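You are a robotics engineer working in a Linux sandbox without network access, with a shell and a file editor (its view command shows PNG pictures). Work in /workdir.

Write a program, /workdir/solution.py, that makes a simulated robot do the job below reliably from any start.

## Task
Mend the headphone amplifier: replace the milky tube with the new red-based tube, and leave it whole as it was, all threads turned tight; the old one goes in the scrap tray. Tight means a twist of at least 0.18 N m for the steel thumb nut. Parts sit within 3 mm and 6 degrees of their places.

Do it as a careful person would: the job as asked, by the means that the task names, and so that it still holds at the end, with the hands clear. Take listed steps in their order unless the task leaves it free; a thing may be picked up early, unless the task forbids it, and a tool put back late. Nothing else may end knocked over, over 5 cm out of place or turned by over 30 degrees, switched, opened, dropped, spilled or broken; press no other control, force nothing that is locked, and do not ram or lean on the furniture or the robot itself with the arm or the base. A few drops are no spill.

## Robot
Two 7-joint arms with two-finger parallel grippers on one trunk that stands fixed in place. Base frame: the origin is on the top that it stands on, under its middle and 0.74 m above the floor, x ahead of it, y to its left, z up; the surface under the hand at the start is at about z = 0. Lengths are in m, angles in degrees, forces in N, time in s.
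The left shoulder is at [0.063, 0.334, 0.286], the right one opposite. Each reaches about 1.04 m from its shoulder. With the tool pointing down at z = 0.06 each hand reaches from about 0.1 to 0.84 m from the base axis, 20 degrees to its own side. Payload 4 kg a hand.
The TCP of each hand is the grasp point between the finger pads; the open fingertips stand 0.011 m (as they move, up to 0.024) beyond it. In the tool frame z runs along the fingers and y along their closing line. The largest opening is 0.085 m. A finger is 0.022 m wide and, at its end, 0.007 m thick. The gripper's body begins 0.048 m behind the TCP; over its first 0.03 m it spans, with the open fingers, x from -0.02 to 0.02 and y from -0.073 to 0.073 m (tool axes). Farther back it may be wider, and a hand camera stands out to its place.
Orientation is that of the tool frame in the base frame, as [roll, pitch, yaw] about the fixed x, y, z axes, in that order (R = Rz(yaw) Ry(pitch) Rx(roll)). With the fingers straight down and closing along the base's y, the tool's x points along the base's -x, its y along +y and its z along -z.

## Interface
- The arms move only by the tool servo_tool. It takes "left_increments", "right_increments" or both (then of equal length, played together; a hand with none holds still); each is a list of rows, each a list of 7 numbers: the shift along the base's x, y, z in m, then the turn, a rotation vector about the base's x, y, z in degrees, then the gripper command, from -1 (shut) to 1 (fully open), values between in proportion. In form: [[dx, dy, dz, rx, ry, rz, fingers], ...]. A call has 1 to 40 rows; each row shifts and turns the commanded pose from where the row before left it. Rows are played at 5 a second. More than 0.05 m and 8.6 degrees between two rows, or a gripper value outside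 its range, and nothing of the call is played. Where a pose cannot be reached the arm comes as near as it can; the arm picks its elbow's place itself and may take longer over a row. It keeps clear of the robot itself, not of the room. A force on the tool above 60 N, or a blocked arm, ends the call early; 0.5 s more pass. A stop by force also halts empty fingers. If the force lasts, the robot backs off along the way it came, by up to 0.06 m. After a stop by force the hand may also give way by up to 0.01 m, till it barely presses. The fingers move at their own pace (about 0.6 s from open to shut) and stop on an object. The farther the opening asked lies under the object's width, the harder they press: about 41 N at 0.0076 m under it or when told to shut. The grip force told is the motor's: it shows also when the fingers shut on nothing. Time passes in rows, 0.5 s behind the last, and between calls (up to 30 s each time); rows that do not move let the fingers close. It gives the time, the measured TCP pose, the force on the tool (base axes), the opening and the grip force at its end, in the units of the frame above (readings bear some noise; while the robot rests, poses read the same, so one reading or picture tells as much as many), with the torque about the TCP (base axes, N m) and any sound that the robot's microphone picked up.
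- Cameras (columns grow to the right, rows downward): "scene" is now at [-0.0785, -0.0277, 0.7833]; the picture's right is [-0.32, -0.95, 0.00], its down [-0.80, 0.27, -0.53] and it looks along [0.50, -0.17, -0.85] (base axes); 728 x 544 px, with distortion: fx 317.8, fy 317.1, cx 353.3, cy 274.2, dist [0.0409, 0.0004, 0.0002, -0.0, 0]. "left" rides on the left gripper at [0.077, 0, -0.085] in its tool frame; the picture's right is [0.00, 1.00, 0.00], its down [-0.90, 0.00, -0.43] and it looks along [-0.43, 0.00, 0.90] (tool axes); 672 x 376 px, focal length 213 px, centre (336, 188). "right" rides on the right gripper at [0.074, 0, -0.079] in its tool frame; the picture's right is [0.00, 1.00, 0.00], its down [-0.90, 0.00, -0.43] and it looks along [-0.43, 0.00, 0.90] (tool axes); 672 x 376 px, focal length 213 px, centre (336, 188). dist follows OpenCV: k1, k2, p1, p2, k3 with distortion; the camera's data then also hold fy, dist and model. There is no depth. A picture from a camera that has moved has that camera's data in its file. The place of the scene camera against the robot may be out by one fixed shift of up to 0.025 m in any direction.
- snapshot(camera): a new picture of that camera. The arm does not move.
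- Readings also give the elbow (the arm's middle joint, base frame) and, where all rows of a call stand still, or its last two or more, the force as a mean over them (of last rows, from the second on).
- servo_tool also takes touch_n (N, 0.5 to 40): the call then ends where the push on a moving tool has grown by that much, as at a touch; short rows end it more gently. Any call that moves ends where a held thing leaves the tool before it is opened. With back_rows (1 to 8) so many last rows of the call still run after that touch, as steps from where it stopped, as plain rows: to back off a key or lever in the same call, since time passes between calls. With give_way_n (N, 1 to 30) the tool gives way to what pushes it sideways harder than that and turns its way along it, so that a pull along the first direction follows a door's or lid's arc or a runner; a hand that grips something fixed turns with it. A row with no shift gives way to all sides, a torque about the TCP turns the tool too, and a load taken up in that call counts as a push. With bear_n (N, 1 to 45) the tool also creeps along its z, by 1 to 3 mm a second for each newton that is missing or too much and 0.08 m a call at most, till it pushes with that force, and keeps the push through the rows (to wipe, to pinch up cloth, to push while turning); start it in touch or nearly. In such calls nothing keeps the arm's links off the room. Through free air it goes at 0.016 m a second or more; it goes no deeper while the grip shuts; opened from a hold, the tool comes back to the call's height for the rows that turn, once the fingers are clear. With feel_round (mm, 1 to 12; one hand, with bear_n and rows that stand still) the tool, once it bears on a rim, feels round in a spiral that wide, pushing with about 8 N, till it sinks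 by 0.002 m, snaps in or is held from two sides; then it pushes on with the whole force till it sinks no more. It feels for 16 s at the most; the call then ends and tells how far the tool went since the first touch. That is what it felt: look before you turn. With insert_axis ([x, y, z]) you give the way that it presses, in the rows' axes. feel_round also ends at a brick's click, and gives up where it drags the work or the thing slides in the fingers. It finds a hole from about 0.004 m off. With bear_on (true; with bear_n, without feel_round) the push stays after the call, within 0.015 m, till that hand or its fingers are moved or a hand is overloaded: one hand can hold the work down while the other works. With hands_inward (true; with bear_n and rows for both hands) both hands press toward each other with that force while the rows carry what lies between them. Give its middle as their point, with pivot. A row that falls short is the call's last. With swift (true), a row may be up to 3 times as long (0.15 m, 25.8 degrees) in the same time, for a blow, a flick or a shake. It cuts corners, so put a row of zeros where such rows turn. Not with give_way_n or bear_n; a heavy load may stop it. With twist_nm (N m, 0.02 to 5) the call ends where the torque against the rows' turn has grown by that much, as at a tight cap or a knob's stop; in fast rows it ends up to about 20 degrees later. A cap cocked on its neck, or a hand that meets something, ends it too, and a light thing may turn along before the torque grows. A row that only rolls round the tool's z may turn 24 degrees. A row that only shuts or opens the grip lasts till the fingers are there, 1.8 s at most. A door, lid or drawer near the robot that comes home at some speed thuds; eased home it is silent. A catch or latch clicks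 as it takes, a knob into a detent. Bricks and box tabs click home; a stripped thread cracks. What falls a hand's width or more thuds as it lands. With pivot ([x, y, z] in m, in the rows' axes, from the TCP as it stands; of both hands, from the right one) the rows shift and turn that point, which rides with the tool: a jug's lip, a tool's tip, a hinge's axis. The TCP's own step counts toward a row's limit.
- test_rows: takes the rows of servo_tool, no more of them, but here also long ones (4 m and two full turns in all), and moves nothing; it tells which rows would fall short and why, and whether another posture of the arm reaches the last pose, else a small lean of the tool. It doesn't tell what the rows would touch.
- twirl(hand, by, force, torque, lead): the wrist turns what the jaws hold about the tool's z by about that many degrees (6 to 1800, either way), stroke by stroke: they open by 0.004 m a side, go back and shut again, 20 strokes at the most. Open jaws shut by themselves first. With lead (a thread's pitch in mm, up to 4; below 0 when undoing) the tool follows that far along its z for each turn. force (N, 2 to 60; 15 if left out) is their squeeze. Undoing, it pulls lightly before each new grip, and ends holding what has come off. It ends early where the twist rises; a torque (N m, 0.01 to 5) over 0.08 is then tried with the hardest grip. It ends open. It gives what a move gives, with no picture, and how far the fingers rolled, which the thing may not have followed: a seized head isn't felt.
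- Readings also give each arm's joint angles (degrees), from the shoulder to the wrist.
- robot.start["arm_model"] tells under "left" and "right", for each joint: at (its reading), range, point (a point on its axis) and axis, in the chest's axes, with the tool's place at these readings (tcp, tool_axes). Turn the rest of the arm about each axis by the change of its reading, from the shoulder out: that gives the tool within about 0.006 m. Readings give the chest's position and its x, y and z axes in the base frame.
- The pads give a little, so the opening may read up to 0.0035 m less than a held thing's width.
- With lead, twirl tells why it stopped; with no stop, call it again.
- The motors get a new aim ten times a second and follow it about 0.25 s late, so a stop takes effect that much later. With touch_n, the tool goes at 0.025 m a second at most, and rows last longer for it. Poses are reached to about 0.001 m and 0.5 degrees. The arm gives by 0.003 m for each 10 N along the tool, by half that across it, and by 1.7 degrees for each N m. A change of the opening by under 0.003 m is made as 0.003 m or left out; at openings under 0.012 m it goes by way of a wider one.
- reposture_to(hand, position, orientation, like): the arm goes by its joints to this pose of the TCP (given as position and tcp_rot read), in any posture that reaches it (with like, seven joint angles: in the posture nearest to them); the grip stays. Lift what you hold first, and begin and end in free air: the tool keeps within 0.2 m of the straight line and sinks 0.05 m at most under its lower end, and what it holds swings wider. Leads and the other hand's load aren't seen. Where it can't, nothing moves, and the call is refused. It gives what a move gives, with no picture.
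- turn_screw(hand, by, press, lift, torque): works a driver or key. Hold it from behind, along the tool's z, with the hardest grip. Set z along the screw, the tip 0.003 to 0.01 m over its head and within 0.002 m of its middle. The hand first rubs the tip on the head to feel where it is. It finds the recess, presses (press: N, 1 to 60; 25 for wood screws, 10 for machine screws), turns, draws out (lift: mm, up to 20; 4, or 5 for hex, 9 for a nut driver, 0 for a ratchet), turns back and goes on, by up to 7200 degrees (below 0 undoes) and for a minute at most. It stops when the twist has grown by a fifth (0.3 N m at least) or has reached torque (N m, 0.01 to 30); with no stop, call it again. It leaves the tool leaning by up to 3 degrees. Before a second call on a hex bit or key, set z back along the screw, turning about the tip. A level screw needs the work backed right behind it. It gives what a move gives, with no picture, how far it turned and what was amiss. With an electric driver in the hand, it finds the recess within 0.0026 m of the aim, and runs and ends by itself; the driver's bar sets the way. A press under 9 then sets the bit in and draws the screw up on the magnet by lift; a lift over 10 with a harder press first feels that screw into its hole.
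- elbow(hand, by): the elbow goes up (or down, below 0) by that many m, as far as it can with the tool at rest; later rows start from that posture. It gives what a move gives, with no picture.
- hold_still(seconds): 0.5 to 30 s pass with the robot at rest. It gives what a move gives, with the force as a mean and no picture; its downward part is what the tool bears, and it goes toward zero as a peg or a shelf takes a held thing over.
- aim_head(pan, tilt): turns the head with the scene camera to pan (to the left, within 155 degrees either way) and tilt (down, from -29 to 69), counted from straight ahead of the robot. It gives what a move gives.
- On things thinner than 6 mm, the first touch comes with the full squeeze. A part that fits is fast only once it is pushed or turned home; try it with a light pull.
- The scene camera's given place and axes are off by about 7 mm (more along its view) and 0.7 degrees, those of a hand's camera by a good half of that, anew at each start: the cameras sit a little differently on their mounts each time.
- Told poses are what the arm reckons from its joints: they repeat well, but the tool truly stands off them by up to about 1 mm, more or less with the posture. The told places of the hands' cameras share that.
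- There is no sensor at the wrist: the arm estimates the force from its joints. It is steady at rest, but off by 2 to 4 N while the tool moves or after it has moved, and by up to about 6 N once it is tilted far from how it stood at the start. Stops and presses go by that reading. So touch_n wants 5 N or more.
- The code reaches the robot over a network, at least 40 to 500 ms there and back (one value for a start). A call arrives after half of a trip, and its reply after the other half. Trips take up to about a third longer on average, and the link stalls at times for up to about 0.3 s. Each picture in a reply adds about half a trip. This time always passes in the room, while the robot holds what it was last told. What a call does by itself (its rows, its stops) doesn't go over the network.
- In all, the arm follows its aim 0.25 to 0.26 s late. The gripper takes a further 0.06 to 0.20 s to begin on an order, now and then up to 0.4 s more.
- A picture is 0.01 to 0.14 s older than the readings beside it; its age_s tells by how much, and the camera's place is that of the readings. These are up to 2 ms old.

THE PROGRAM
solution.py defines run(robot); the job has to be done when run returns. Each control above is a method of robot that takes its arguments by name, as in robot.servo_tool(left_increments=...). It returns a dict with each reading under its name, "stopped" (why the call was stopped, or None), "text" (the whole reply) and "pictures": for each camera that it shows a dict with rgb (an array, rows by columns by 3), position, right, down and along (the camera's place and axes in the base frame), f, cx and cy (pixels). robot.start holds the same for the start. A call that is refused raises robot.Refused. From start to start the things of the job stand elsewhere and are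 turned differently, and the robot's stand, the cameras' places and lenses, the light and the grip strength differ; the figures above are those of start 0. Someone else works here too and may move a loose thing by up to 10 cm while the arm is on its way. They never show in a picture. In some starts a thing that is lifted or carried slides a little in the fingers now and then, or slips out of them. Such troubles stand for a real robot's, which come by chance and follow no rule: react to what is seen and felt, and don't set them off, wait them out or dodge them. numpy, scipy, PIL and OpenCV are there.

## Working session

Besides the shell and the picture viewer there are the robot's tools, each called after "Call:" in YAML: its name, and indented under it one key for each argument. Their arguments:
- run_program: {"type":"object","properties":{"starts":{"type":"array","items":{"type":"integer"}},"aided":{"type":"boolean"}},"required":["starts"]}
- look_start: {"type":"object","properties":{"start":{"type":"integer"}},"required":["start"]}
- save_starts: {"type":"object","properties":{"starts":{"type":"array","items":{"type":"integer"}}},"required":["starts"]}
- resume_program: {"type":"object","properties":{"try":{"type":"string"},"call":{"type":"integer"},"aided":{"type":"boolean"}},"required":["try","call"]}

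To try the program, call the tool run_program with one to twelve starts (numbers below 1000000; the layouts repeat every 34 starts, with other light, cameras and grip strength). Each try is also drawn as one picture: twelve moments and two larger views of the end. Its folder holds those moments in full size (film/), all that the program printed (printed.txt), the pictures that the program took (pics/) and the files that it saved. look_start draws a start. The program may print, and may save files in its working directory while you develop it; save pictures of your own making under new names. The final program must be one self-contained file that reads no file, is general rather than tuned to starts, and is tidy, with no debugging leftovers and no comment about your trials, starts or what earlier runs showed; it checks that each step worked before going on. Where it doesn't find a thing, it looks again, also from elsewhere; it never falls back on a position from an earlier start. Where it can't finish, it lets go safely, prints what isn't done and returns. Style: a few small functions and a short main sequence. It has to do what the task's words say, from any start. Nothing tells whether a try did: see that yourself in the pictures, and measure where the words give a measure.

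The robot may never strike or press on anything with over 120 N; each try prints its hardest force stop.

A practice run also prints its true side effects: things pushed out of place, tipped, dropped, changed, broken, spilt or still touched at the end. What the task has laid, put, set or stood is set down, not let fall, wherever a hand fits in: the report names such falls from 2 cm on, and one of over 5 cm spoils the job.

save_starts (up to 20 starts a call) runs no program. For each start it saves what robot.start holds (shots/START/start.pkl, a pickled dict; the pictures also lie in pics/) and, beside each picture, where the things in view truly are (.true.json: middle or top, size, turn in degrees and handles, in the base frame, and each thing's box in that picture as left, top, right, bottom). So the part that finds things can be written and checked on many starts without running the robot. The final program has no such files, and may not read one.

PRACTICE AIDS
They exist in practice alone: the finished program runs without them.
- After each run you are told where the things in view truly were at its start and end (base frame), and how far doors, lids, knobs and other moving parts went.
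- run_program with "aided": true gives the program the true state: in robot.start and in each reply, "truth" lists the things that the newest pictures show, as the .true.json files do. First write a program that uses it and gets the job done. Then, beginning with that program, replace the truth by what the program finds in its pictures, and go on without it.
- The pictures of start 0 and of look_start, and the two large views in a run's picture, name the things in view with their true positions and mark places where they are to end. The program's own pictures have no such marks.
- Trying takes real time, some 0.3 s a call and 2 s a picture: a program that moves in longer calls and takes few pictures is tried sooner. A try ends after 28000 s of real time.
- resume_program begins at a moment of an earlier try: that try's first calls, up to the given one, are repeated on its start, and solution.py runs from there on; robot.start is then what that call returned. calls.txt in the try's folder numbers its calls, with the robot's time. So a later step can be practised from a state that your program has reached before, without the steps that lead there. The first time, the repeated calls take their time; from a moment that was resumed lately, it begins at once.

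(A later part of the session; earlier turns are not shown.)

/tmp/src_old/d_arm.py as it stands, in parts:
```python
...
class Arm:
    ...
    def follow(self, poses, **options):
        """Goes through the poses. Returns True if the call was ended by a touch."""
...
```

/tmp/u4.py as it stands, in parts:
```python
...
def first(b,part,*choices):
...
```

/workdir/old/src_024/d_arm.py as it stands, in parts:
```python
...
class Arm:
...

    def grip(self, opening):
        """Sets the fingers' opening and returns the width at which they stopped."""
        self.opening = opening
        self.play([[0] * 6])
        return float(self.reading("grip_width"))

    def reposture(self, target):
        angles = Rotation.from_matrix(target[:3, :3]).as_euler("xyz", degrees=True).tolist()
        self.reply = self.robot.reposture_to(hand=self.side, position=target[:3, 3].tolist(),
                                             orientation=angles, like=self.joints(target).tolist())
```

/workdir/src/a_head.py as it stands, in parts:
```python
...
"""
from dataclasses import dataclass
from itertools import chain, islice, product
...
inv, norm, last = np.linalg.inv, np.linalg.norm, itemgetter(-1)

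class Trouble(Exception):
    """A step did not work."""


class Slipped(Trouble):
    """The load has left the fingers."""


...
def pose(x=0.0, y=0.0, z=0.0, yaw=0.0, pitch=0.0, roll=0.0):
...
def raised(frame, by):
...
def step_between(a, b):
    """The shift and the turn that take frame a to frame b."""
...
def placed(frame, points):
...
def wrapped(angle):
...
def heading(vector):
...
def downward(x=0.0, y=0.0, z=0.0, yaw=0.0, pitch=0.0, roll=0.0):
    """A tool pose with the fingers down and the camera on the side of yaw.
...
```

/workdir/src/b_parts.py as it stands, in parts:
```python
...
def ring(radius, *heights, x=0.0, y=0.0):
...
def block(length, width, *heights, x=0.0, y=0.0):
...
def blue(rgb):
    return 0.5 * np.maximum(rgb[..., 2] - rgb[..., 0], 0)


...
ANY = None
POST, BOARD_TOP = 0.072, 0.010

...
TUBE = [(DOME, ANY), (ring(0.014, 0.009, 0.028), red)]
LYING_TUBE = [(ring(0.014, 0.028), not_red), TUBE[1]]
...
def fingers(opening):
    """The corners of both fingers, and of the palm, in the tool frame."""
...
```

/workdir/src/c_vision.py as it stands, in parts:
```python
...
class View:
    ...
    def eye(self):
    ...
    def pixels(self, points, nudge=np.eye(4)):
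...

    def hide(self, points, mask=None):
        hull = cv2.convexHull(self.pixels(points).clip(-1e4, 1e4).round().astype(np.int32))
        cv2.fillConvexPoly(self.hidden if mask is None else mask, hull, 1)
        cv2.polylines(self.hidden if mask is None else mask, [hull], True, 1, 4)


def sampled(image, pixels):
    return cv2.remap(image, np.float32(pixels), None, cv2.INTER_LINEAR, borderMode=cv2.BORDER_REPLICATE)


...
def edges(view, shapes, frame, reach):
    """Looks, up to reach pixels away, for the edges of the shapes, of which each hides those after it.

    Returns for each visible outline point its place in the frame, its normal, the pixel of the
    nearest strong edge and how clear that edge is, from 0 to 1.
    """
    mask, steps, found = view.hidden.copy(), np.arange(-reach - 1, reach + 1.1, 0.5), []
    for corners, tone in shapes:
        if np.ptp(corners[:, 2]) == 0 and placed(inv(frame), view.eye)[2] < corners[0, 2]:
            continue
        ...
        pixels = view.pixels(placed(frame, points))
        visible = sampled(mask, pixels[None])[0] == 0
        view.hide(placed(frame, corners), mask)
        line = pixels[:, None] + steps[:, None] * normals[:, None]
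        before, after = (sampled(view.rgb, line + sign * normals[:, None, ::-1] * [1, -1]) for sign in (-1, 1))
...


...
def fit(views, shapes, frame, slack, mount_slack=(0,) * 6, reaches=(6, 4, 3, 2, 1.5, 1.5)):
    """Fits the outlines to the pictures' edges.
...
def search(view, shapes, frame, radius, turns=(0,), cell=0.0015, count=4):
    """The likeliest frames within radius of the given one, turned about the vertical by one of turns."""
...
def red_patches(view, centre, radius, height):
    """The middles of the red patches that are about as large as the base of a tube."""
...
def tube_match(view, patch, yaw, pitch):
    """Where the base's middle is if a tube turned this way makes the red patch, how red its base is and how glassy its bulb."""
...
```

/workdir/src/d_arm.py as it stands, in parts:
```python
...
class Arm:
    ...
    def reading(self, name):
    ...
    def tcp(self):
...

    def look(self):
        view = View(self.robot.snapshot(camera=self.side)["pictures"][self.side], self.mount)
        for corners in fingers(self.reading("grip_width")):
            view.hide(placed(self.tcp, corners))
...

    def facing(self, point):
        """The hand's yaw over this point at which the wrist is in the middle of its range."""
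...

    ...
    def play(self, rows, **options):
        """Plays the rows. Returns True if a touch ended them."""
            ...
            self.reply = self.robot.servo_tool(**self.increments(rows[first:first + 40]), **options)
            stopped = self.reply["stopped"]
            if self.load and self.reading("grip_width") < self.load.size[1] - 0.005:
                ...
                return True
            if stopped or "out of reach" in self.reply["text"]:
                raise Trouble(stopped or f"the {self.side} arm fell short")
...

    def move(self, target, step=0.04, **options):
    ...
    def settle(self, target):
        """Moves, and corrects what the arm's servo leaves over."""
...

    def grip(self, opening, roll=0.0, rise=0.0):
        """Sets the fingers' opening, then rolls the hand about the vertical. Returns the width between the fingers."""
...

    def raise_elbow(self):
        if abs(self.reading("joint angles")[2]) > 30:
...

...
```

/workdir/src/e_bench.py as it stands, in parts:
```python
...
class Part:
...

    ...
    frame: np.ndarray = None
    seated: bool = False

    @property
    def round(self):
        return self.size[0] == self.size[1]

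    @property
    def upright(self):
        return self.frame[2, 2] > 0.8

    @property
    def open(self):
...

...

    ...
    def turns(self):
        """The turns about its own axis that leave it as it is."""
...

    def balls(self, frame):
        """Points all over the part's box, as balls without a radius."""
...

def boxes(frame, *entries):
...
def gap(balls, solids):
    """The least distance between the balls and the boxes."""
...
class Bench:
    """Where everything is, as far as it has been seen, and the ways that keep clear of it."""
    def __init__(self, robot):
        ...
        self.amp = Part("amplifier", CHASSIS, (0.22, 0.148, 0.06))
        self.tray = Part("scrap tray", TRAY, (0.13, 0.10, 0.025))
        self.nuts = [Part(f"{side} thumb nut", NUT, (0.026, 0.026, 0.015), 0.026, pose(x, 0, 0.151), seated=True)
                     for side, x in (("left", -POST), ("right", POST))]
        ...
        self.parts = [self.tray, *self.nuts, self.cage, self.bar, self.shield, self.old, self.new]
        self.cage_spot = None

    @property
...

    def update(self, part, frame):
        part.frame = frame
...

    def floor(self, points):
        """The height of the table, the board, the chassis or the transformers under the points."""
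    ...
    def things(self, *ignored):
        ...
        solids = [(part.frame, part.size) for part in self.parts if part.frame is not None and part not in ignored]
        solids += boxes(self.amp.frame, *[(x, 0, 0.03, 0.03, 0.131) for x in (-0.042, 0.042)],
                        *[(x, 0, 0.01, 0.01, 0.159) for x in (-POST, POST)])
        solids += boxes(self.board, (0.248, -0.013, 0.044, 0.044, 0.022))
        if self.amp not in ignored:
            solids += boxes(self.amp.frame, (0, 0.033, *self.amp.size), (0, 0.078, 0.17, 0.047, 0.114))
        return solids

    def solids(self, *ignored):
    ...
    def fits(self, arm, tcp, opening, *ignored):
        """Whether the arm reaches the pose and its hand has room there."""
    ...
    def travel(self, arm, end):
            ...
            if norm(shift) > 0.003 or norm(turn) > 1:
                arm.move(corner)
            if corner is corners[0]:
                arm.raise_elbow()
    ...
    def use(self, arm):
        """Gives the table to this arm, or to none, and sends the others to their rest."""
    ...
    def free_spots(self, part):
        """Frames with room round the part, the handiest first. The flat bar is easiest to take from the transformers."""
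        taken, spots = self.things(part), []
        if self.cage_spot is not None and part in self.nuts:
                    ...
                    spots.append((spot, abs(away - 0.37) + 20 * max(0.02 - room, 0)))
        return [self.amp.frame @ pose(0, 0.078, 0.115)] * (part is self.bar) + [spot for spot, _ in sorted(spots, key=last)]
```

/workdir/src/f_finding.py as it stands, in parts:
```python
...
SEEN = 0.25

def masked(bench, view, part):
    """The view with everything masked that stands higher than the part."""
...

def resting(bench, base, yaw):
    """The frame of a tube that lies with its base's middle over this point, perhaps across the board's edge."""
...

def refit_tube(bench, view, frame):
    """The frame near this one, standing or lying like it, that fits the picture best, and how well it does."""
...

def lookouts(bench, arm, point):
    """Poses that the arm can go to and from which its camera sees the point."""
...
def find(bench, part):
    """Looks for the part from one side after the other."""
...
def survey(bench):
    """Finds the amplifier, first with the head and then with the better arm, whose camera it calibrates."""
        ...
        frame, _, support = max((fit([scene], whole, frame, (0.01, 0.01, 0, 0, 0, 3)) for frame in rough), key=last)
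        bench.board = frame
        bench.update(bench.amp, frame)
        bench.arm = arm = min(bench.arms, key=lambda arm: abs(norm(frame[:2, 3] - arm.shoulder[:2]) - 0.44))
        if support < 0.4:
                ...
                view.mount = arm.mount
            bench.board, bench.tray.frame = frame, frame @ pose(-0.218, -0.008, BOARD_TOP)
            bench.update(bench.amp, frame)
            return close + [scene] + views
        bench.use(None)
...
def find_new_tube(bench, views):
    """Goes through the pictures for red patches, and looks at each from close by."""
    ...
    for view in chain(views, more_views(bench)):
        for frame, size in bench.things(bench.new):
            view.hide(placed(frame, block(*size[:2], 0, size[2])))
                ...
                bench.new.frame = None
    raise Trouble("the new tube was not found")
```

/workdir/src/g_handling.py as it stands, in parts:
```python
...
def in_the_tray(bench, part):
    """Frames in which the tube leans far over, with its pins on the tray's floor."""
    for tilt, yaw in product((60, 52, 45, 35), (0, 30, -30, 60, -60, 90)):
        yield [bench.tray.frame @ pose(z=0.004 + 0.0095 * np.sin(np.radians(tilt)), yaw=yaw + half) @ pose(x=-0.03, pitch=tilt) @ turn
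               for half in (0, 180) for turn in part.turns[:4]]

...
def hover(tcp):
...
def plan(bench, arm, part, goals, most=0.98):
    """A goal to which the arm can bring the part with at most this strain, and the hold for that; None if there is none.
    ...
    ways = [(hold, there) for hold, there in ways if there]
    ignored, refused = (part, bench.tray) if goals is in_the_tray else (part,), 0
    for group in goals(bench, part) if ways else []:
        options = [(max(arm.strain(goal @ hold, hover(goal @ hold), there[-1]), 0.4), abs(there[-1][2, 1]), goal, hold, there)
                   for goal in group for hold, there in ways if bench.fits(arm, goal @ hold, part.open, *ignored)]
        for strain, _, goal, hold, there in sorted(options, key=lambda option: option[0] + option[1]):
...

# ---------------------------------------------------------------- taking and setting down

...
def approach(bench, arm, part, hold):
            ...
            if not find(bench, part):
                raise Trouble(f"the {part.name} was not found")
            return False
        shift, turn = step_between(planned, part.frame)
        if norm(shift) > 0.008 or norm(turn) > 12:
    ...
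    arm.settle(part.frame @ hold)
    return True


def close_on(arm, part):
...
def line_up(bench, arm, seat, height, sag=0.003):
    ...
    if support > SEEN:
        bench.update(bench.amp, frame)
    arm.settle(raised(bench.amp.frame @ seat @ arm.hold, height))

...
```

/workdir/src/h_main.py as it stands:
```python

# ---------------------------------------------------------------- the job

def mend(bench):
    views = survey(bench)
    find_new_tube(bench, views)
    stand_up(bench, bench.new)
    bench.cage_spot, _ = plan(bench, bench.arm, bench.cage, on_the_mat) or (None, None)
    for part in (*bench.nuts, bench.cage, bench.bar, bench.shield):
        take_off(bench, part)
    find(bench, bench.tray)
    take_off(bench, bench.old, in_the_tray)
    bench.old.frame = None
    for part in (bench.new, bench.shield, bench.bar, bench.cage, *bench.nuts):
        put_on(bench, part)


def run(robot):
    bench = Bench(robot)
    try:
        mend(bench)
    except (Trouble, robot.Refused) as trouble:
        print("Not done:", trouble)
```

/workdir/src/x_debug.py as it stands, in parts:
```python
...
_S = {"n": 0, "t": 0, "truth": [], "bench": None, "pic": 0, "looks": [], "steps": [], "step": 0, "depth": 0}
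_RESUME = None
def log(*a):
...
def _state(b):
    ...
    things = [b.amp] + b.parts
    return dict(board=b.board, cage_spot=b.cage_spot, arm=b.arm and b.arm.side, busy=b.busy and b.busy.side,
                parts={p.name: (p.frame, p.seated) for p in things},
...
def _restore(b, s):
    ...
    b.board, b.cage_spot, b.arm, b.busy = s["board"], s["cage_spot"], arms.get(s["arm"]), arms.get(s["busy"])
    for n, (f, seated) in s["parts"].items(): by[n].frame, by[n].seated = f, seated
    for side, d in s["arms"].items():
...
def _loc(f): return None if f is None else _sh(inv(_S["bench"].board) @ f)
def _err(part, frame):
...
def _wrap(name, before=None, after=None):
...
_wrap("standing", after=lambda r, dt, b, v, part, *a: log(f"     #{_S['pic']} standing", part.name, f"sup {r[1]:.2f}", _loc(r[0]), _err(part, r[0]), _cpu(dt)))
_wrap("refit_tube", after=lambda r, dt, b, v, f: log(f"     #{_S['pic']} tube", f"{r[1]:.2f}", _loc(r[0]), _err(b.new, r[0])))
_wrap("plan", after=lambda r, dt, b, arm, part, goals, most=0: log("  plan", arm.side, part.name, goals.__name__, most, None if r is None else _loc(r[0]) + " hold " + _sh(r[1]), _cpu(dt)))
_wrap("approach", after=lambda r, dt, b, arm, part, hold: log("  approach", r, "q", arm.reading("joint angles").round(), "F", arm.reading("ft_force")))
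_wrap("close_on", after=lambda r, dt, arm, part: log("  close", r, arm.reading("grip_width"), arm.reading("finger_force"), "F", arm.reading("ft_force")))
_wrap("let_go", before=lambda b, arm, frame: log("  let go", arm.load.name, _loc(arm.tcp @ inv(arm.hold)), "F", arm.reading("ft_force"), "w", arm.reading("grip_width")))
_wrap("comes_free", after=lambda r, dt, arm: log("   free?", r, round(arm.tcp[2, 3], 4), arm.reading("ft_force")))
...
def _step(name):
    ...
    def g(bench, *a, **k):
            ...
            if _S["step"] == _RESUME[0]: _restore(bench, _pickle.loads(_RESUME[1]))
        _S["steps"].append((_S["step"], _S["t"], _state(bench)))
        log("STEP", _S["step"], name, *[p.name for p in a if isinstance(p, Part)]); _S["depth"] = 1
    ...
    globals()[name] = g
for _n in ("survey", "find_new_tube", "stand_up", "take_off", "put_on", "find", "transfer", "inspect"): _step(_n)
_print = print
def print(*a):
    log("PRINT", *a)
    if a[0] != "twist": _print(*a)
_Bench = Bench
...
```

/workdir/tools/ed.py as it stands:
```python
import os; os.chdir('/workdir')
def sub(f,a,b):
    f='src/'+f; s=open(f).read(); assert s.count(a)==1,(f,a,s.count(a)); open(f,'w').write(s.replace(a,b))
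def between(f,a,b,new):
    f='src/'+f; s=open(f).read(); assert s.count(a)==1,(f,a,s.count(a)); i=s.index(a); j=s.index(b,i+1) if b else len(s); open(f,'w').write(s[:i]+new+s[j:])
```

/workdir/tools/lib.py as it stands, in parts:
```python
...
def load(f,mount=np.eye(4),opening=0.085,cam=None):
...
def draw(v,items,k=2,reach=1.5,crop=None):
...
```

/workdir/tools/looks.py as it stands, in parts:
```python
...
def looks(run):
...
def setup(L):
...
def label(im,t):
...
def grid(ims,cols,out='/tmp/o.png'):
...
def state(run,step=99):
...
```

```bash
cd /workdir && cat tools/looks.py; sed -n 1,200p tools/lib.py | grep -n "^def " 
```

```text
exec(open('/workdir/tools/offline.py').read())
import warnings; warnings.simplefilter('ignore')
_src=open('/workdir/src/x_debug.py').read()
exec(_src[_src.index('def _restore'):_src.index('class _Proxy')]); exec(_src[_src.index('_NAMES ='):_src.index('def _sh(')])
class Look: pass
_start=R(0)
def looks(run):
    d=f'/workdir/runs/{run}'; S=pickle.load(open(d+'/state.pkl','rb'))
    files=[f for f in sorted(glob.glob(d+'/pics/*.png'),key=lambda f:int(f.split('/')[-1].split('_')[0])) if not f.split('/')[-1].startswith('000_')]
    snaps=[l.split()[0] for l in open(d+'/calls.txt') if 'snapshot' in l]
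    byn={int(f.split('/')[-1].split('_')[0]):f for f in files}
    out=[]
    for i,(l,f) in enumerate(zip(S['looks'],files)):
        L=Look(); L.n=i+1; L.run=run; L.f=f; L.__dict__.update(l); out.append(L)
    if len(files)!=len(S['looks']): print('!!',run,len(files),len(S['looks']))
    return out
def setup(L):
    b=Bench(_start); _restore(b,L.state); d=loadpic(L.f)
    if L.camera=='scene': v=View(d); arm=None
    else:
        arm=b.arms[L.camera=='right']; v=View(d,arm.mount)
        for c in fingers(arm.reading('grip_width')): v.hide(placed(arm.tcp,c))
    v.raw=d['rgb']; return b,arm,v
def tr(L,name,near=None):
    ts=[t for t in L.truth if t['name']==_NAMES.get(name,name) and 'centre' in t]
    if not ts: return None
    return min(ts,key=lambda t:norm(t['centre']-near)) if near is not None else ts[0]
def label(im,t):
    cv2.putText(im,t,(3,14),0,0.5,(0,255,255),1); return im
def grid(ims,cols,out='/tmp/o.png'):
    ims=list(ims)+[0*ims[0]]*(-len(ims)%cols); cv2.imwrite(out,np.vstack([np.hstack(ims[i:i+cols]) for i in range(0,len(ims),cols)]))
def state(run,step=99):
    S=pickle.load(open(f'/workdir/runs/{run}/state.pkl','rb')); s=[x for x in S['steps'] if x[0]==step][0][2]
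    b=Bench(_start); _restore(b,s); return b
def why(b,arm,tcp,opening=0.05,*ign):
    balls=hand_balls(opening); balls[:,:3]=placed(tcp,balls[:,:3]); j=arm.joints(tcp)
    return f"{show(inv(b.board)@tcp).round()} gap {gap(balls,b.solids(*ign))*1000:.1f} low {(balls[:,2]-balls[:,3]).min()*1000:.0f} q {j.round()}"
8:def loadpic(f):
10:def load(f,mount=np.eye(4),opening=0.085,cam=None):
18:def draw(v,items,k=2,reach=1.5,crop=None):
29:def show(fr): return np.r_[fr[:3,3]*1000,Rotation.from_matrix(fr[:3,:3]).as_euler('xyz',degrees=True)].round(2)
30:def truth(s):
```

```bash
cd /workdir && sed -n 18,29p tools/lib.py && cat > /tmp/v1.py <<'E'
exec(open('/workdir/tools/looks.py').read())
Ls=looks('028_start1'); ims=[]
for n in (47,48,49,37,43,52):
    L=Ls[n-1]; b,arm,v=setup(L); p=arm.load
    fr=arm.tcp@inv(arm.hold)
    im=draw(v,[(p.shapes,fr)],k=1)
    ims.append(label(np.ascontiguousarray(im[:,126:546]),f'{n} {p.name}'))
grid(ims,3)
E
python3 /tmp/v1.py
```

```text
def draw(v,items,k=2,reach=1.5,crop=None):
    im=cv2.resize(np.ascontiguousarray(v.raw[:,:,::-1]),None,fx=k,fy=k,interpolation=cv2.INTER_CUBIC)
    for shapes,fr in items:
        P,N,U,C=edges(v,shapes,fr,reach); px=v.pixels(placed(fr,P))
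        for p,u,c in zip(px,U,C[:,0]):
            good=c/(1+np.linalg.norm(p-u)**4)
            cv2.circle(im,tuple(((p+.5)*k*16-8).astype(int).tolist()),12,(0,255,0) if good>.5 else (255,0,255),-1,cv2.LINE_AA,4)
    if crop is not None:
        c=(v.pixels(crop[0][None])[0]*k).astype(int); r=crop[1]*k
        im=cv2.copyMakeBorder(im,r,r,r,r,0); c=np.clip(c,0,np.array(im.shape[1::-1])-2*r); im=im[c[1]:c[1]+2*r,c[0]:c[0]+2*r]
    return im
def show(fr): return np.r_[fr[:3,3]*1000,Rotation.from_matrix(fr[:3,:3]).as_euler('xyz',degrees=True)].round(2)
```

View /tmp/o.png

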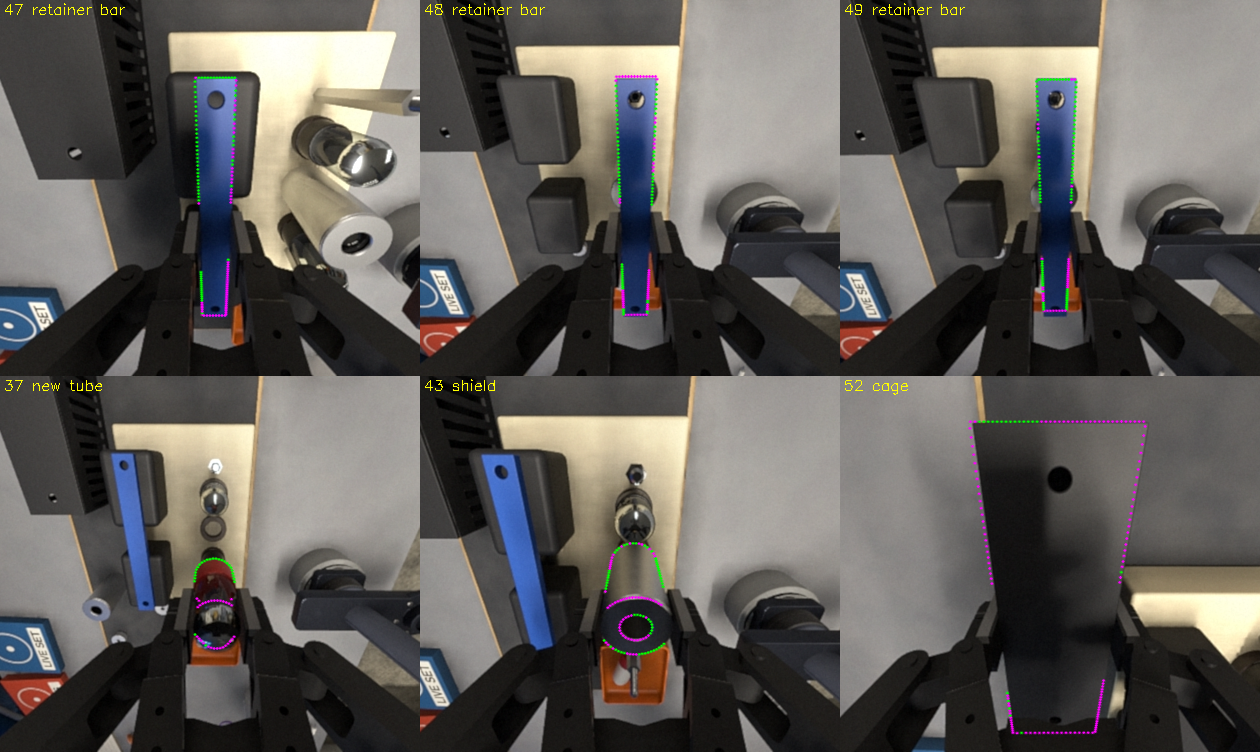

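```bash
cd /workdir && cp -r src old/src_028 && cat > /tmp/e1.py <<'E'
exec(open('/workdir/tools/ed.py').read())
sub('a_head.py','''class Trouble(Exception):
    """A step did not work."""


class Slipped(Trouble):
    """The load has left the fingers."""
''','''class Trouble(Exception):
    """A step did not work."""
''')
sub('a_head.py','from dataclasses','from copy import copy\nfrom dataclasses')
sub('b_parts.py','return 0.5 * np.maximum(rgb[..., 2] - rgb[..., 0], 0)','return 0.5 * (rgb[..., 2] - rgb[..., 0])')
# view
between('c_vision.py','    def hide(self','def sampled','''    def hull(self, points):
        """A mask of the pixels that a convex body covers."""
        mask, hull = 0 * self.hidden, cv2.convexHull(self.pixels(points).clip(-1e4, 1e4).round().astype(np.int32))
        return cv2.polylines(cv2.fillConvexPoly(mask, hull, 1), [hull], True, 1, 4)

    def without(self, *bodies):
        view = copy(self)
        view.hidden = np.max([self.hidden, *map(self.hull, bodies)], 0)
        return view


''')
sub('c_vision.py','        view.hide(placed(frame, corners), mask)\n','        mask |= view.hull(placed(frame, corners))\n')
between('d_arm.py','        for corners in fingers(','    def facing','''        return view.without(*(placed(self.tcp, corners) for corners in fingers(self.reading("grip_width"))))

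''')
between('d_arm.py','            stopped = self.reply["stopped"]','            if stopped or "out of reach"','''            stopped = self.reply["stopped"] or ""
            if self.load and ("left the tool" in stopped or self.reading("grip_width") < self.load.size[1] - 0.005):
                part, self.load, frame = self.load, None, self.tcp @ inv(self.hold)
                part.frame, part.seated = pose(*frame[:2, 3], 0, heading(frame[:3, 0])), False
                raise Trouble(f"the {part.name} slipped out of the fingers")
            if "as much as was asked" in stopped:
                return True
''')
between('d_arm.py','    def grip(self','    def raise_elbow','''    def grip(self, opening):
        """Sets the fingers' opening, and returns the width between them."""
        self.opening = opening
        self.play([[0] * 6])
        return float(self.reading("grip_width"))

    def roll(self, by, rise=0.0, opening=None, **options):
        """Rolls the hand about the vertical, after setting the fingers' opening if one is given."""
        count, self.opening = int(abs(by) / 22.6) + 1, opening or self.opening
        return self.play([[0] * 6] * bool(opening) + [[0, 0, round(rise / count, 4), 0, 0, by / count]] * count, **options)

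''')
# bench
sub('e_bench.py','''    seated: bool = False

''','''    seated: bool = False
    walls: tuple = ()

''')
sub('e_bench.py','''    def balls(self, frame):''','''    def box(self):
        return placed(self.frame, block(*self.size[:2], 0, self.size[2]))

    def balls(self, frame):''')
sub('e_bench.py','''TRAY, (0.13, 0.10, 0.025))
''','''TRAY, (0.13, 0.10, 0.025), walls=(
            (-0.063, 0, 0.004, 0.1, 0.025), (0.063, 0, 0.004, 0.1, 0.025), (0, -0.048, 0.13, 0.004, 0.025), (0, 0.048, 0.13, 0.004, 0.025)))
''')
sub('e_bench.py','''        self.cage_spot = None
''','''        self.cage_spot, self.clutter = None, []
''')
between('e_bench.py','    def floor(self','        solids += boxes(self.amp.frame, *[(x, 0, 0.03','''    def floor(self, points, part=None):
        """The height of the table, board, tray, chassis or transformers under the points, or of the part's seat."""
        levels = [(self.board, 0.077, (0.29, 0.135), BOARD_TOP), (self.tray.frame, 0, (0.06, 0.045), 0.014),
                  (self.amp.frame, 0.033, (0.11, 0.074), 0.06), (self.amp.frame, 0.078, (0.085, 0.024), 0.115)]
        if part is not None:
            levels.append((self.amp.frame, 0, (0.089, 0.028), part.seat[2, 3]))
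        return np.max([top * (abs(placed(inv(frame), points)[..., :2] - [0, y]) < half).all(-1) for frame, y, half, top in levels], 0)

    def things(self, *ignored):
        """Boxes round the parts, the output tubes, the posts, the grey ring, the chassis and the transformers."""
        solids = [solid for part in self.parts if part.frame is not None and part not in ignored
                  for solid in boxes(part.frame, *part.walls or [(0, 0, *part.size)])]
''')
sub('e_bench.py','''        solids += boxes(self.board, (0.248, -0.013, 0.044, 0.044, 0.022))
        if self.amp not in ignored:
            solids += boxes(self.amp.frame, (0, 0.033, *self.amp.size), (0, 0.078, 0.17, 0.047, 0.114))
        return solids
''','''        solids += boxes(self.amp.frame, (0, 0.033, *self.amp.size), (0, 0.078, 0.17, 0.047, 0.114))
        return solids + boxes(self.board, (*GREY_RING, 0.044, 0.044, 0.022))
''')
sub('b_parts.py','POST, BOARD_TOP = 0.072, 0.010','POST, BOARD_TOP, GREY_RING = 0.072, 0.010, (0.248, -0.013)')
sub('e_bench.py','''                arm.move(corner)
''','''                arm.move(corner, 0.02 if arm.load else 0.04)
''')
sub('e_bench.py','taken, spots = self.things(part), []','taken, spots = self.things(part) + self.clutter + [(self.tray.frame, self.tray.size)], []')
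sub('e_bench.py','''        return [self.amp.frame @ pose(0, 0.078, 0.115)] * (part is self.bar) + [''','''        return [self.amp.frame @ pose(0, 0.078, 0.115)] * (part is self.bar and not self.clutter) + [''')
# finding
between('f_finding.py','def masked(','def resting(','''def masked(bench, view, part, frame):
    """The view without what stands higher than the part would at this frame."""
    if part is bench.amp:
        return view.without(*(other.box() for other in bench.parts[1:] if other.frame is not None and not other.seated))
    top = part.balls(frame)[:, 2].max()
    return view.without(*(placed(other, block(*size[:2], max(top - other[2, 3], 0), size[2]))
                          for other, size in bench.things(part) if other[2, 3] + size[2] > top + 0.004))


def standing(bench, view, part, radius):
    """The upright frame near the part's last one that fits the picture best, and how well it does."""
    shapes, slack = bench.shapes(part), (0.004, 0.004, 0, 0, 0, 0 if part.round else 3)

    def grounded(frame):
        level = part.frame[2, 3] if part.seat is None else bench.floor(frame[:3, 3], part)
        return pose(*frame[:2, 3], level, heading(frame[:3, 0]))

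    def fitted(frame):
        return fit([masked(bench, view, part, frame)], shapes, frame, slack)[::2]

    found = [fitted(grounded(part.frame))]
    levels = {part.frame[2, 3]} if part.seat is None else {BOARD_TOP, 0.06, 0.115, round(part.seat[2, 3], 2)}
    for level in levels if radius and found[0][1] < 0.55 else []:
        start = pose(*part.frame[:2, 3], level, heading(part.frame[:3, 0]))
        rough = search(masked(bench, view, part, start), shapes, start, radius, (0,) if part.round else np.arange(-90, 90, 3))
        found += [fitted(frame) for frame in map(grounded, rough) if abs(frame[2, 3] - level) < 0.015
                  and (part is bench.amp or gap(part.balls(raised(frame, 0.002)), bench.things(part)) > -0.008)]
    return max(found, key=last)


''')
between('f_finding.py','def refit_tube(','def lookouts(','''def refit_tube(bench, view, tube, frame):
    """The frame near this one, standing or lying like it, that fits the picture best, and how well it does."""
    if frame[2, 2] > 0.8:
        frame = pose(*frame[:2, 3], bench.floor(frame[:3, 3]))
        return fit([masked(bench, view, tube, frame)], TUBE, frame, (0.004, 0.004, 0, 0, 0, 0))[::2]
    frame = resting(bench, placed(frame, np.array([0, 0, 0.0185])), heading(frame[:3, 2]))
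    return fit([masked(bench, view, tube, frame)], LYING_TUBE, frame, (0, 0.004, 0.004, 6, 0, 0))[::2]


def tubes(bench, view, tube, centre, radius):
    """The frames of the red-based tubes in the picture, each with how well it fits."""
    for x, y, length, width in ((0, -0.056, 0.58, 0.005), (0, 0.21, 0.58, 0.005), (-0.288, 0.077, 0.005, 0.27), (0.288, 0.077, 0.005, 0.27)):
        view.busy |= view.hull(placed(bench.board, block(length, width, 0, BOARD_TOP, x=x, y=y)))
    for patch in red_patches(view, centre, radius, 0.019):
        ray = patch + (view.eye - patch) * np.arange(0.12, -0.01, -0.001)[:, None] / (view.eye[2] - patch[2])
        patch = ray[np.argmax(ray[:, 2] < bench.floor(ray) + 0.0155)]
        matches = {yaw: tube_match(view, patch, yaw, 90) for yaw in range(0, 360, 5)}
        yaw = max(matches, key=lambda yaw: matches[yaw][1] + 0.25 * matches[yaw][2])
        lying, support = refit_tube(bench, view, tube, resting(bench, matches[yaw][0], yaw))
        yield max((lying, min(support, matches[yaw][2])), refit_tube(bench, view, tube, pose(*tube_match(view, patch, 0, 0)[0])), key=last)


def locate(bench, arm, part, radius=0.13):
    """Looks for the part round its last place, not minding its twin or the grey ring. Returns whether it was seen."""
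    part = bench.amp if part.seated else part
    view = arm.look().without(placed(bench.board, ring(0.022, BOARD_TOP, 0.022) + [*GREY_RING, 0]),
                              *(twin.box() for twin in bench.parts if twin.shapes is part.shapes and twin is not part))
    if part.shapes is TUBE:
        found = [refit_tube(bench, view, part, part.frame), *tubes(bench, view, part, part.frame[:3, 3], radius)]
    else:
        found = [standing(bench, view, part, radius)]
    frame, support = max(found, key=last)
    if support > SEEN:
        bench.update(part, frame)
    return support > SEEN


''')
sub('f_finding.py','''                return True
    return False
''','''                return
    raise Trouble(f"the {part.name} was not found")
''')
sub('f_finding.py','''        bench.board = frame
''','''        bench.lay_out(frame)
''')
sub('f_finding.py','''        bench.update(bench.amp, frame)
        bench.arm = arm''','''        bench.arm = arm''')
sub('f_finding.py','''            bench.board, bench.tray.frame = frame, frame @ pose(-0.218, -0.008, BOARD_TOP)
            bench.update(bench.amp, frame)
''','''            bench.lay_out(frame)
''')
sub('e_bench.py','''    def update(self, part, frame):''','''    def lay_out(self, frame):
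        """Puts the board round the amplifier, and the tray where to begin looking for it."""
        self.board, self.tray.frame = frame, frame @ pose(-0.218, -0.008, BOARD_TOP)
        self.update(self.amp, frame)

    def update(self, part, frame):''')
between('f_finding.py','        for frame, size in bench.things(bench.new):','    raise Trouble("the new tube was not found")','''        view = view.without(bench.tray.box(), *(placed(frame, block(*size[:2], 0, size[2])) for frame, size in bench.things(bench.new)))
        for frame, support in sorted(tubes(bench, view, bench.new, bench.board[:3, 3], 0.6), key=last, reverse=True):
            if support > 0.12 and all(norm(frame[:3, 3] - point) > 0.05 for point in tried):
                tried.append(frame[:3, 3])
                bench.new.frame = frame
                with suppress(Trouble):
                    return find(bench, bench.new)
                bench.new.frame = None
''')
sub('a_head.py','from copy import copy','from contextlib import suppress\nfrom copy import copy')
# handling
sub('g_handling.py','product((60, 52, 45, 35), (0, 30','product((90, 75, 60, 52, 45, 35), (0, 30')
sub('g_handling.py','''pose(z=0.004 + 0.0095 * np.sin(np.radians(tilt)), yaw=yaw + half) @ pose(x=-0.03, pitch=tilt) @ turn
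               for half in (0, 180) for turn in part.turns[:4]]''','''pose(z=0.018, yaw=yaw + half) @ pose(x=-0.022, pitch=tilt) @ pose(z=-0.009) @ turn
               for half in (0, 180) for turn in part.turns[:4]]''')
sub('g_handling.py','''    ignored, refused = (part, bench.tray) if goals is in_the_tray else (part,), 0
''','''    refused = 0
''')
sub('g_handling.py','''0.4), abs(there[-1][2, 1]), goal, hold, there)
                   for goal in group for hold, there in ways if bench.fits(arm, goal @ hold, part.open, *ignored)]''','''0.4),
                    abs(there[-1][2, 1]) + abs((goal @ hold)[2, 1]), goal, hold, there)
                   for goal in group for hold, there in ways if bench.fits(arm, goal @ hold, part.open, part)]''')
between('g_handling.py','# ---------------------------------------------------------------- taking and setting down',None,'''def choices(bench, part, goals):
    """Arms, goals and strains to try, the best first. A part that lies, or is out of reach, goes by way of the mat."""
    arms, strains = (bench.arm, bench.helper), (0.85, 0.97)
    if part.upright:
        return [(arm, aim, most) for aim, arm, most in product((goals, on_the_mat), arms, strains)
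                if arm is bench.arm or aim is not in_its_seat]
    aims = goals if goals is in_the_tray else on_the_mat, laid_on_the_mat
    return [(arm, aim, most) for most, aim, arm in product(strains, aims, arms)]


# ---------------------------------------------------------------- taking and setting down

PECKS = [pose(x / 1000, y / 1000) for x, y in ((0, 0), (0, 0), (1.5, 0), (-1.5, 0), (0, 1.5), (0, -1.5), (3, 0), (-3, 0),
                                              (1.5, 1.5), (-1.5, 1.5), (-1.5, -1.5), (1.5, -1.5), (0, 3), (0, -3))]


def take(bench, arm, part, hold):
    """Comes down on the part with open fingers, looking on the way, and grips it."""
    arm.opening, planned = part.open, part.frame
    bench.travel(arm, hover(part.frame @ hold))
    for _ in range(2):
        seen = locate(bench, arm, part)
        shift, turn = step_between(planned, part.frame)
        if not seen or norm(shift) > 0.008 or norm(turn) > 12:
            raise Trouble(f"the {part.name} is not where it was")
        arm.settle(raised(part.frame @ hold, 0.04))
    if arm.move(part.frame @ hold, 0.005, touch_n=8):
        raise Trouble(f"the fingers met something on their way to the {part.name}")
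    arm.settle(part.frame @ hold)
    if abs(arm.grip(part.shut) - part.size[1]) > 0.0045:
        arm.grip(part.open)
        raise Trouble(f"the fingers missed the {part.name}")
    arm.load, arm.hold = part, inv(part.frame) @ arm.tcp


def let_go(bench, arm, frame):
    """Leaves the load at this frame and lifts the hand clear of it."""
    part, arm.load = arm.load, None
    bench.update(part, frame)
    arm.grip(part.open)
    arm.move(hover(arm.tcp), 0.02)


def set_down(bench, arm, goal):
    """Lowers the load until it touches, and lets go if that is at the right height."""
    part = arm.load
    bench.travel(arm, hover(goal @ arm.hold))
    for allowed in (0.006, 0.012):
        touched = arm.move(raised(goal @ arm.hold, -0.012), 0.004, touch_n=6)
        if touched and arm.height(goal) < allowed:
            return let_go(bench, arm, raised(arm.carried, -arm.height(goal)))
    bench.clutter.append((goal, part.size))
    raise Trouble(f"the {part.name} does not come to rest where it should")


def check_hold(arm, view, hold, sag):
    """Corrects the hold by what the picture shows of the load, which may have slid by about sag."""
    part = arm.load
    frame, _, support = fit([view], part.shapes, arm.tcp @ inv(hold), (0.002, 0.002, sag, 0, 0, 0 if part.round else 1))
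    if support > SEEN:
        arm.hold = inv(frame) @ arm.tcp
    part.frame = arm.carried


def line_up(bench, arm, seat, height, hold, radius=0):
    """Looks at the load and at the amplifier, and brings the load to this height over a frame in the amplifier's."""
    view = arm.look()
    check_hold(arm, view, hold, 0.002)
    frame, support = standing(bench, view, bench.amp, radius)
    if support > SEEN:
        bench.update(bench.amp, frame)
    arm.settle(raised(bench.amp.frame @ seat @ arm.hold, height))


def put_in(bench, arm, goal):
    """Lowers the load into its seat; where it catches, lifts it and tries again a little to the side."""
    part, seat, hold = arm.load, inv(bench.amp.frame) @ goal, arm.hold
    bench.travel(arm, raised(goal @ hold, 0.175 - goal[2, 3]))
    line_up(bench, arm, seat, 0.172 - goal[2, 3], hold, 0.13)
    if arm.move(raised(bench.amp.frame @ seat @ arm.hold, part.entry + 0.008), 0.004, touch_n=6):
        arm.move(raised(arm.tcp, 0.008))
    for peck in PECKS:
        line_up(bench, arm, seat @ peck, arm.height(goal), hold)
        arm.move(raised(bench.amp.frame @ seat @ peck @ arm.hold, -0.015), 0.003, touch_n=22 if part is bench.new else 7)
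        if arm.height(goal) < 0.0045:
            part.seated = True
            return let_go(bench, arm, goal)
        arm.move(raised(arm.tcp, 0.01))
    raise Trouble(f"the {part.name} does not go into its place")


# ---------------------------------------------------------------- the thumb nuts

PITCH, THREAD, TIGHT = 0.001, 0.0062, 0.18


def over_post(bench, arm, nut, height, yaw):
    point = raised(bench.amp.frame @ nut.seat, nut.grip + height)[:3, 3]
    return downward(*point, arm.facing(point) + yaw)


def stroke(bench, arm, nut, height, start, end, **options):
    """Grips the nut anew and turns it; start and end are the hand's yaws from the middle of its range."""
    target, arm.load = over_post(bench, arm, nut, height, start), None
    arm.roll(start - wrapped(heading(arm.tcp[:3, 0]) - arm.facing(target[:3, 3])), opening=nut.open)
    arm.settle(target)
    arm.load, arm.hold = nut, downward(z=nut.grip)
    return arm.roll(end - start, (end - start) / 360 * PITCH, nut.shut, **options)


def comes_free(arm):
    """Pulls lightly and tells whether the hand could follow."""
    before = arm.tcp
    arm.move(raised(before, 0.0045 + max(arm.reading("ft_force")[2], 0) / 2000))
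    return arm.tcp[2, 3] - before[2, 3] > 0.0025


def unscrew(bench, arm, nut):
    for count in range(24):
        stroke(bench, arm, nut, min(count * PITCH / 2, THREAD), -90, 90)
        if count >= 10 and comes_free(arm):
            return
    raise Trouble(f"the {nut.name} does not come off")


def start_thread(bench, arm, goal):
    """Sets the nut on its post and turns it, until a light pull shows that it has caught."""
    nut, hold = arm.load, arm.hold
    start = over_post(bench, arm, nut, 0.022, 115)
    seat = inv(bench.amp.frame) @ raised(start, -0.022) @ inv(hold)
    seat[:3, 3] = nut.seat[:3, 3]
    bench.travel(arm, start)
    for peck in PECKS:
        line_up(bench, arm, seat @ peck, 0.016, hold, 0.13)
        arm.move(raised(arm.tcp, -0.02), 0.002, touch_n=6)
        arm.roll(-230, -0.001)
        if not comes_free(arm):
            nut.seated = True
            return let_go(bench, arm, goal)
        arm.move(raised(arm.tcp, 0.008))
        arm.roll(230)
    raise Trouble(f"the {nut.name} does not catch its thread")


def twist(arm):
    """Turns on in small steps, and returns the torque that the nut sets against them."""
    torques = []
    for _ in range(6):
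        arm.roll(-8, opening=0.01)
        torques.append(arm.reading("ft_torque")[2])
    print("twist", np.round(torques, 2), arm.reading("ft_force"), arm.reading("finger_force"))
    return np.median(torques)


def tighten(bench, nut):
    """Runs the nut down its thread, until it takes clearly more twist than it did while it ran free."""
    arm, free = bench.arm, []
    for count in range(1, 24):
        stiff = stroke(bench, arm, nut, max(THREAD - count * PITCH / 2, 0), 100, -80, twist_nm=0.25)
        print("twist", count, stiff, arm.reading("ft_torque"), arm.reading("joint angles")[6])
        if count <= 2:
            free.append(twist(arm))
        elif (stiff or count > 10) and twist(arm) > np.mean(free) + TIGHT:
            return let_go(bench, arm, nut.frame)
    raise Trouble(f"the {nut.name} does not get tight")
''')
sub('d_arm.py','''    def look(self):''','''    @property
    def carried(self):
        return self.tcp @ inv(self.hold)

    def height(self, goal):
        """How far the load is above the goal."""
        return self.carried[2, 3] - goal[2, 3]

    def look(self):''')
sub('d_arm.py','''                part, self.load, frame = self.load, None, self.tcp @ inv(self.hold)
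                part.frame, part.seated = pose(*frame[:2, 3], 0, heading(frame[:3, 0])), False
''','''                part, self.load = self.load, None
                part.frame, part.seated = pose(*self.carried[:2, 3], 0, heading(self.carried[:3, 0])), False
''')
open('src/h_main.py','w').write('''

# ---------------------------------------------------------------- the job

def bring(bench, part, goals):
    """Takes the part and brings it to one of the goals, or to a better place to start from."""
    plans = ((arm, aim, plan(bench, arm, part, aim, most)) for arm, aim, most in choices(bench, part, goals))
    arm, aim, found = next(filter(last, plans), (None, None, None))
    if found is None:
        raise Trouble(f"there is no way to move the {part.name}")
    goal, hold = found
    take(bench, arm, part, hold)
    if aim is in_its_seat:
        check_hold(arm, arm.look(), arm.hold, 0)
    elif part.seated and part in bench.nuts:
        unscrew(bench, arm, part)
    part.seated = False
    arm.move(raised(arm.tcp, 0.025), 0.004)
    if aim is not in_its_seat:
        set_down(bench, arm, goal)
    else:
        (start_thread if part in bench.nuts else put_in)(bench, arm, goal)


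def unload(bench):
    """Leaves what the hand holds in its seat, or else sets it down on the mat or right below."""
    arm = bench.busy
    if arm is None or arm.load is None:
        return
    if arm.load.seated:
        return let_go(bench, arm, arm.load.frame)
    found = plan(bench, arm, arm.load, on_the_mat)
    if found:
        return set_down(bench, arm, found[0])
    arm.move(raised(arm.tcp, -arm.carried[2, 3]), 0.005, touch_n=8)
    let_go(bench, arm, arm.carried)


def arrived(bench, part, goals):
    """Looks for the part, and tells whether it is at one of the goals."""
    for thing in [bench.tray] * (goals is in_the_tray) + [part]:
        if not locate(bench, bench.busy, thing):
            find(bench, thing)
    if goals is in_its_seat or part.seated:
        return part.seated and goals is in_its_seat
    points = part.balls(part.frame)[:, :3]
    if goals is in_the_tray:
        return (abs(placed(inv(bench.tray.frame), points.mean(0))[:2]) < [0.052, 0.038]).all()
    return part.upright and not (abs(placed(inv(bench.amp.frame), points)[:, :2]) < [0.11, 0.045]).all(1).any()


def transfer(bench, part, goals):
    """Brings the part to one of the goals, and starts over after a mishap."""
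    for attempt in range(10):
        try:
            unload(bench)
            if attempt and arrived(bench, part, goals):
                return
            bring(bench, part, goals)
        except (Trouble, bench.robot.Refused) as trouble:
            print("Trying again:", trouble)
    raise Trouble(f"the {part.name} could not be put {goals.__name__.replace('_', ' ')}")


def mend(bench):
    find_new_tube(bench, survey(bench))
    transfer(bench, bench.new, on_the_mat)
    bench.cage_spot, _ = plan(bench, bench.arm, bench.cage, on_the_mat) or (None, None)
    for part in (*bench.nuts, bench.cage, bench.bar, bench.shield):
        transfer(bench, part, on_the_mat)
    find(bench, bench.tray)
    transfer(bench, bench.old, in_the_tray)
    for part in (bench.new, bench.shield, bench.bar, bench.cage, *bench.nuts):
        transfer(bench, part, in_its_seat)
        if part in bench.nuts:
            tighten(bench, part)
    print("Done: the new tube is in, both thumb nuts are tight and the milky tube lies in the scrap tray.")


def run(robot):
    bench = Bench(robot)
    try:
        mend(bench)
    except (Trouble, robot.Refused) as trouble:
        print("Not done:", trouble)
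    with suppress(Trouble, robot.Refused):
        unload(bench)
    with suppress(Trouble, robot.Refused):
        bench.use(None)
''')
# debug
sub('x_debug.py','lambda r, dt, b, v, f: log(f"     #{_S[\'pic\']} tube", f"{r[1]:.2f}", _loc(r[0]), _err(b.new, r[0])))','lambda r, dt, b, v, t, f: r[1] > 0.2 and log(f"     #{_S[\'pic\']} tube", f"{r[1]:.2f}", _loc(r[0]), _err(t, r[0])))')
between('x_debug.py','_wrap("approach"','_wrap("let_go"','''_wrap("take", after=lambda r, dt, b, arm, part, hold: log("  took", arm.reading("grip_width"), arm.reading("finger_force"), "q", arm.reading("joint angles").round(), "F", arm.reading("ft_force")))
''')
sub('x_debug.py','"take_off", "put_on", "find", "transfer", "inspect"','"tighten", "find", "transfer", "inspect"')
sub('x_debug.py','_S["steps"].append((_S["step"], _S["t"], _state(bench)))','_S["steps"].append((_S["step"], _S["t"], _state(bench), _S["n"]))')
sub('x_debug.py','cage_spot=b.cage_spot,','cage_spot=b.cage_spot, clutter=list(b.clutter),')
sub('x_debug.py','''    for n, (f, seated) in''','''    b.clutter = s.get("clutter", [])
    for n, (f, seated) in''')
sub('x_debug.py','if a[0] != "twist": _print(*a)','if a[0] != "twist" and not a[0].startswith("Done"): _print(*[str(x)[:70] for x in a[a[0].startswith("Trying"):]])')
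E
python3 /tmp/e1.py && tools/build.sh && cat > tools/resume.py <<'E'
import sys,pickle,subprocess
run,step=sys.argv[1],int(sys.argv[2])
S=pickle.load(open(f'/workdir/runs/{run}/state.pkl','rb')); s=[x for x in S['steps'] if x[0]==step][0]
subprocess.run('/workdir/tools/build.sh')
t=open('/workdir/solution.py').read().replace('_RESUME = None',f'_RESUME = ({int(sys.argv[3]) if len(sys.argv)>3 else step}, {pickle.dumps(s[2])!r})')
open('/workdir/solution.py','w').write(t)
calls=[l.split() for l in open(f'/workdir/runs/{run}/calls.txt')]
print('call',[c for c in calls if float(c[1])<=s[1]+0.051][-1], s[1], s[3:])
E
grep -n "hide(" src/*.py tools/*.py /tmp/u4.py
```

```text
1248 solution.py
tools/dims.py:11:        view.hide(placed(frame,c))
tools/lib.py:16:        for b in fingers(opening): v.hide(placed(v.tcp,b))
tools/looks.py:22:        for c in fingers(arm.reading('grip_width')): v.hide(placed(arm.tcp,c))
```

```bash
cd /workdir && cat > /tmp/e2.py <<'E'
exec(open('/workdir/tools/ed.py').read())
between('d_arm.py','        count, self.opening = int(','    def raise_elbow','''        count, pause = int(abs(by) / 22.6) + 1, opening not in (None, self.opening)
        self.opening = opening if pause else self.opening
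        return self.play([[0] * 6] * pause + [[0, 0, round(rise / count, 4), 0, 0, by / count]] * count, **options)

''')
sub('g_handling.py','opening=0.01)','opening=0.0)')
E
python3 /tmp/e2.py; sed -i 's/for b in fingers(opening): v.hide(placed(v.tcp,b))/for b in fingers(opening): v.hidden|=v.hull(placed(v.tcp,b))/' tools/lib.py; sed -i "s/v.hide(placed(arm.tcp,c))/v.hidden|=v.hull(placed(arm.tcp,c))/" tools/looks.py; tools/build.sh; cat /tmp/u4.py; cat tools/offline.py | head -50
```

```text
1249 solution.py
exec(open('/workdir/tools/offline.py').read())
import warnings; warnings.simplefilter('ignore')
def loc(b,f): return str(show(inv(b.board)@f)[[0,1]].round().astype(int).tolist()).replace(' ','')
def first(b,part,*choices):
    for most in (0.85,0.97):
        for i,(a,g) in enumerate(choices):
            f=plan(b,a,part,g,most)
            if f: return i,a,f
    return None,None,None
def dry(k,h,full):
    b,T=mk(k,1); arm=b.arm; out=[]
    t=tube_truth(k) or dict(centre=[0.121,-0.508,0.014])
    b.new.frame=resting(b,placed(pose(*t['centre'],h),np.array([-0.017,0,0])),h)
    for _ in range(3):
        if b.new.upright: break
        i,a,f=first(b,b.new,(arm,on_the_mat),(arm,laid_on_the_mat),(b.helper,laid_on_the_mat))
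        if not f: return out+['FAIL']
        out.append('SLO'[i]+'%d/%.2f'%(np.degrees(np.arccos(-f[1][2,2])),a.strain(b.new.frame@f[1],f[0]@f[1]))); b.new.frame=f[0]
    out.append(loc(b,b.new.frame))
    if not full: return out
    b.cage_spot=plan(b,arm,b.cage,on_the_mat)[0]
    for part,goals in [(p,on_the_mat) for p in (*b.nuts,b.cage,b.bar,b.shield)]+[(b.old,in_the_tray)]+[(p,in_its_seat) for p in (b.new,b.shield,b.bar,b.cage,*b.nuts)]:
        i,a,f=first(b,part,(arm,goals))
        if not f: return out+['FAIL '+part.name]
        out.append('%.2f'%arm.strain(part.frame@f[1],f[0]@f[1])+(loc(b,f[0]) if goals is on_the_mat else 't%d'%np.degrees(np.arccos(f[0][2,2])) if goals is in_the_tray else ''))
        part.seated=goals is in_its_seat; part.frame=f[0] if part is not b.old else None
    return out
if __name__=='__main__':
  for k in map(int,sys.argv[1:]):
    for h in (20,200):
        t0=time.time(); print(k,h,*dry(k,h,True),round(time.time()-t0),'s',flush=True)
exec(open('/workdir/tools/lib.py').read())
import pickle
class R:
    def __init__(s,k): s.start=pickle.load(open(f'/workdir/shots/{k}/start.pkl','rb'))
Arm.can_follow=lambda s,c: True
Bench.use=lambda s,a: None
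def tube_truth(k):
    t=truth(k).get('red-based tube')
    return t
def mk(k,noise=0):
    T=truth(k); b=Bench(R(k)); c=T['tube cage']; n=np.random.randn(3)*noise
    b.board=pose(c['centre'][0]+n[0]*0.001,c['centre'][1]+n[1]*0.001,0,c['yaw']+n[2]*0.3); b.update(b.amp,b.board)
    b.tray.frame=b.board@pose(-0.218,-0.008,0.01)
    b.arm=min(b.arms,key=lambda a:abs(norm((b.board[:3,3]-a.shoulder)[:2])-0.44)); return b,T
def draw_map(b,extra=[]):
    im=np.full((420,760,3),255,np.uint8); f=lambda p:(placed(inv(b.board),p)[:,:2]*[1000,-1000]+[380,280]).astype(np.int32)
    for fr,s in b.solids()+extra:
        cv2.polylines(im,[cv2.convexHull(f(placed(fr,block(*s[:2],0,s[2]))))],True,(0,0,0) if s[2]>0.011 else (200,0,0))
    return im
```

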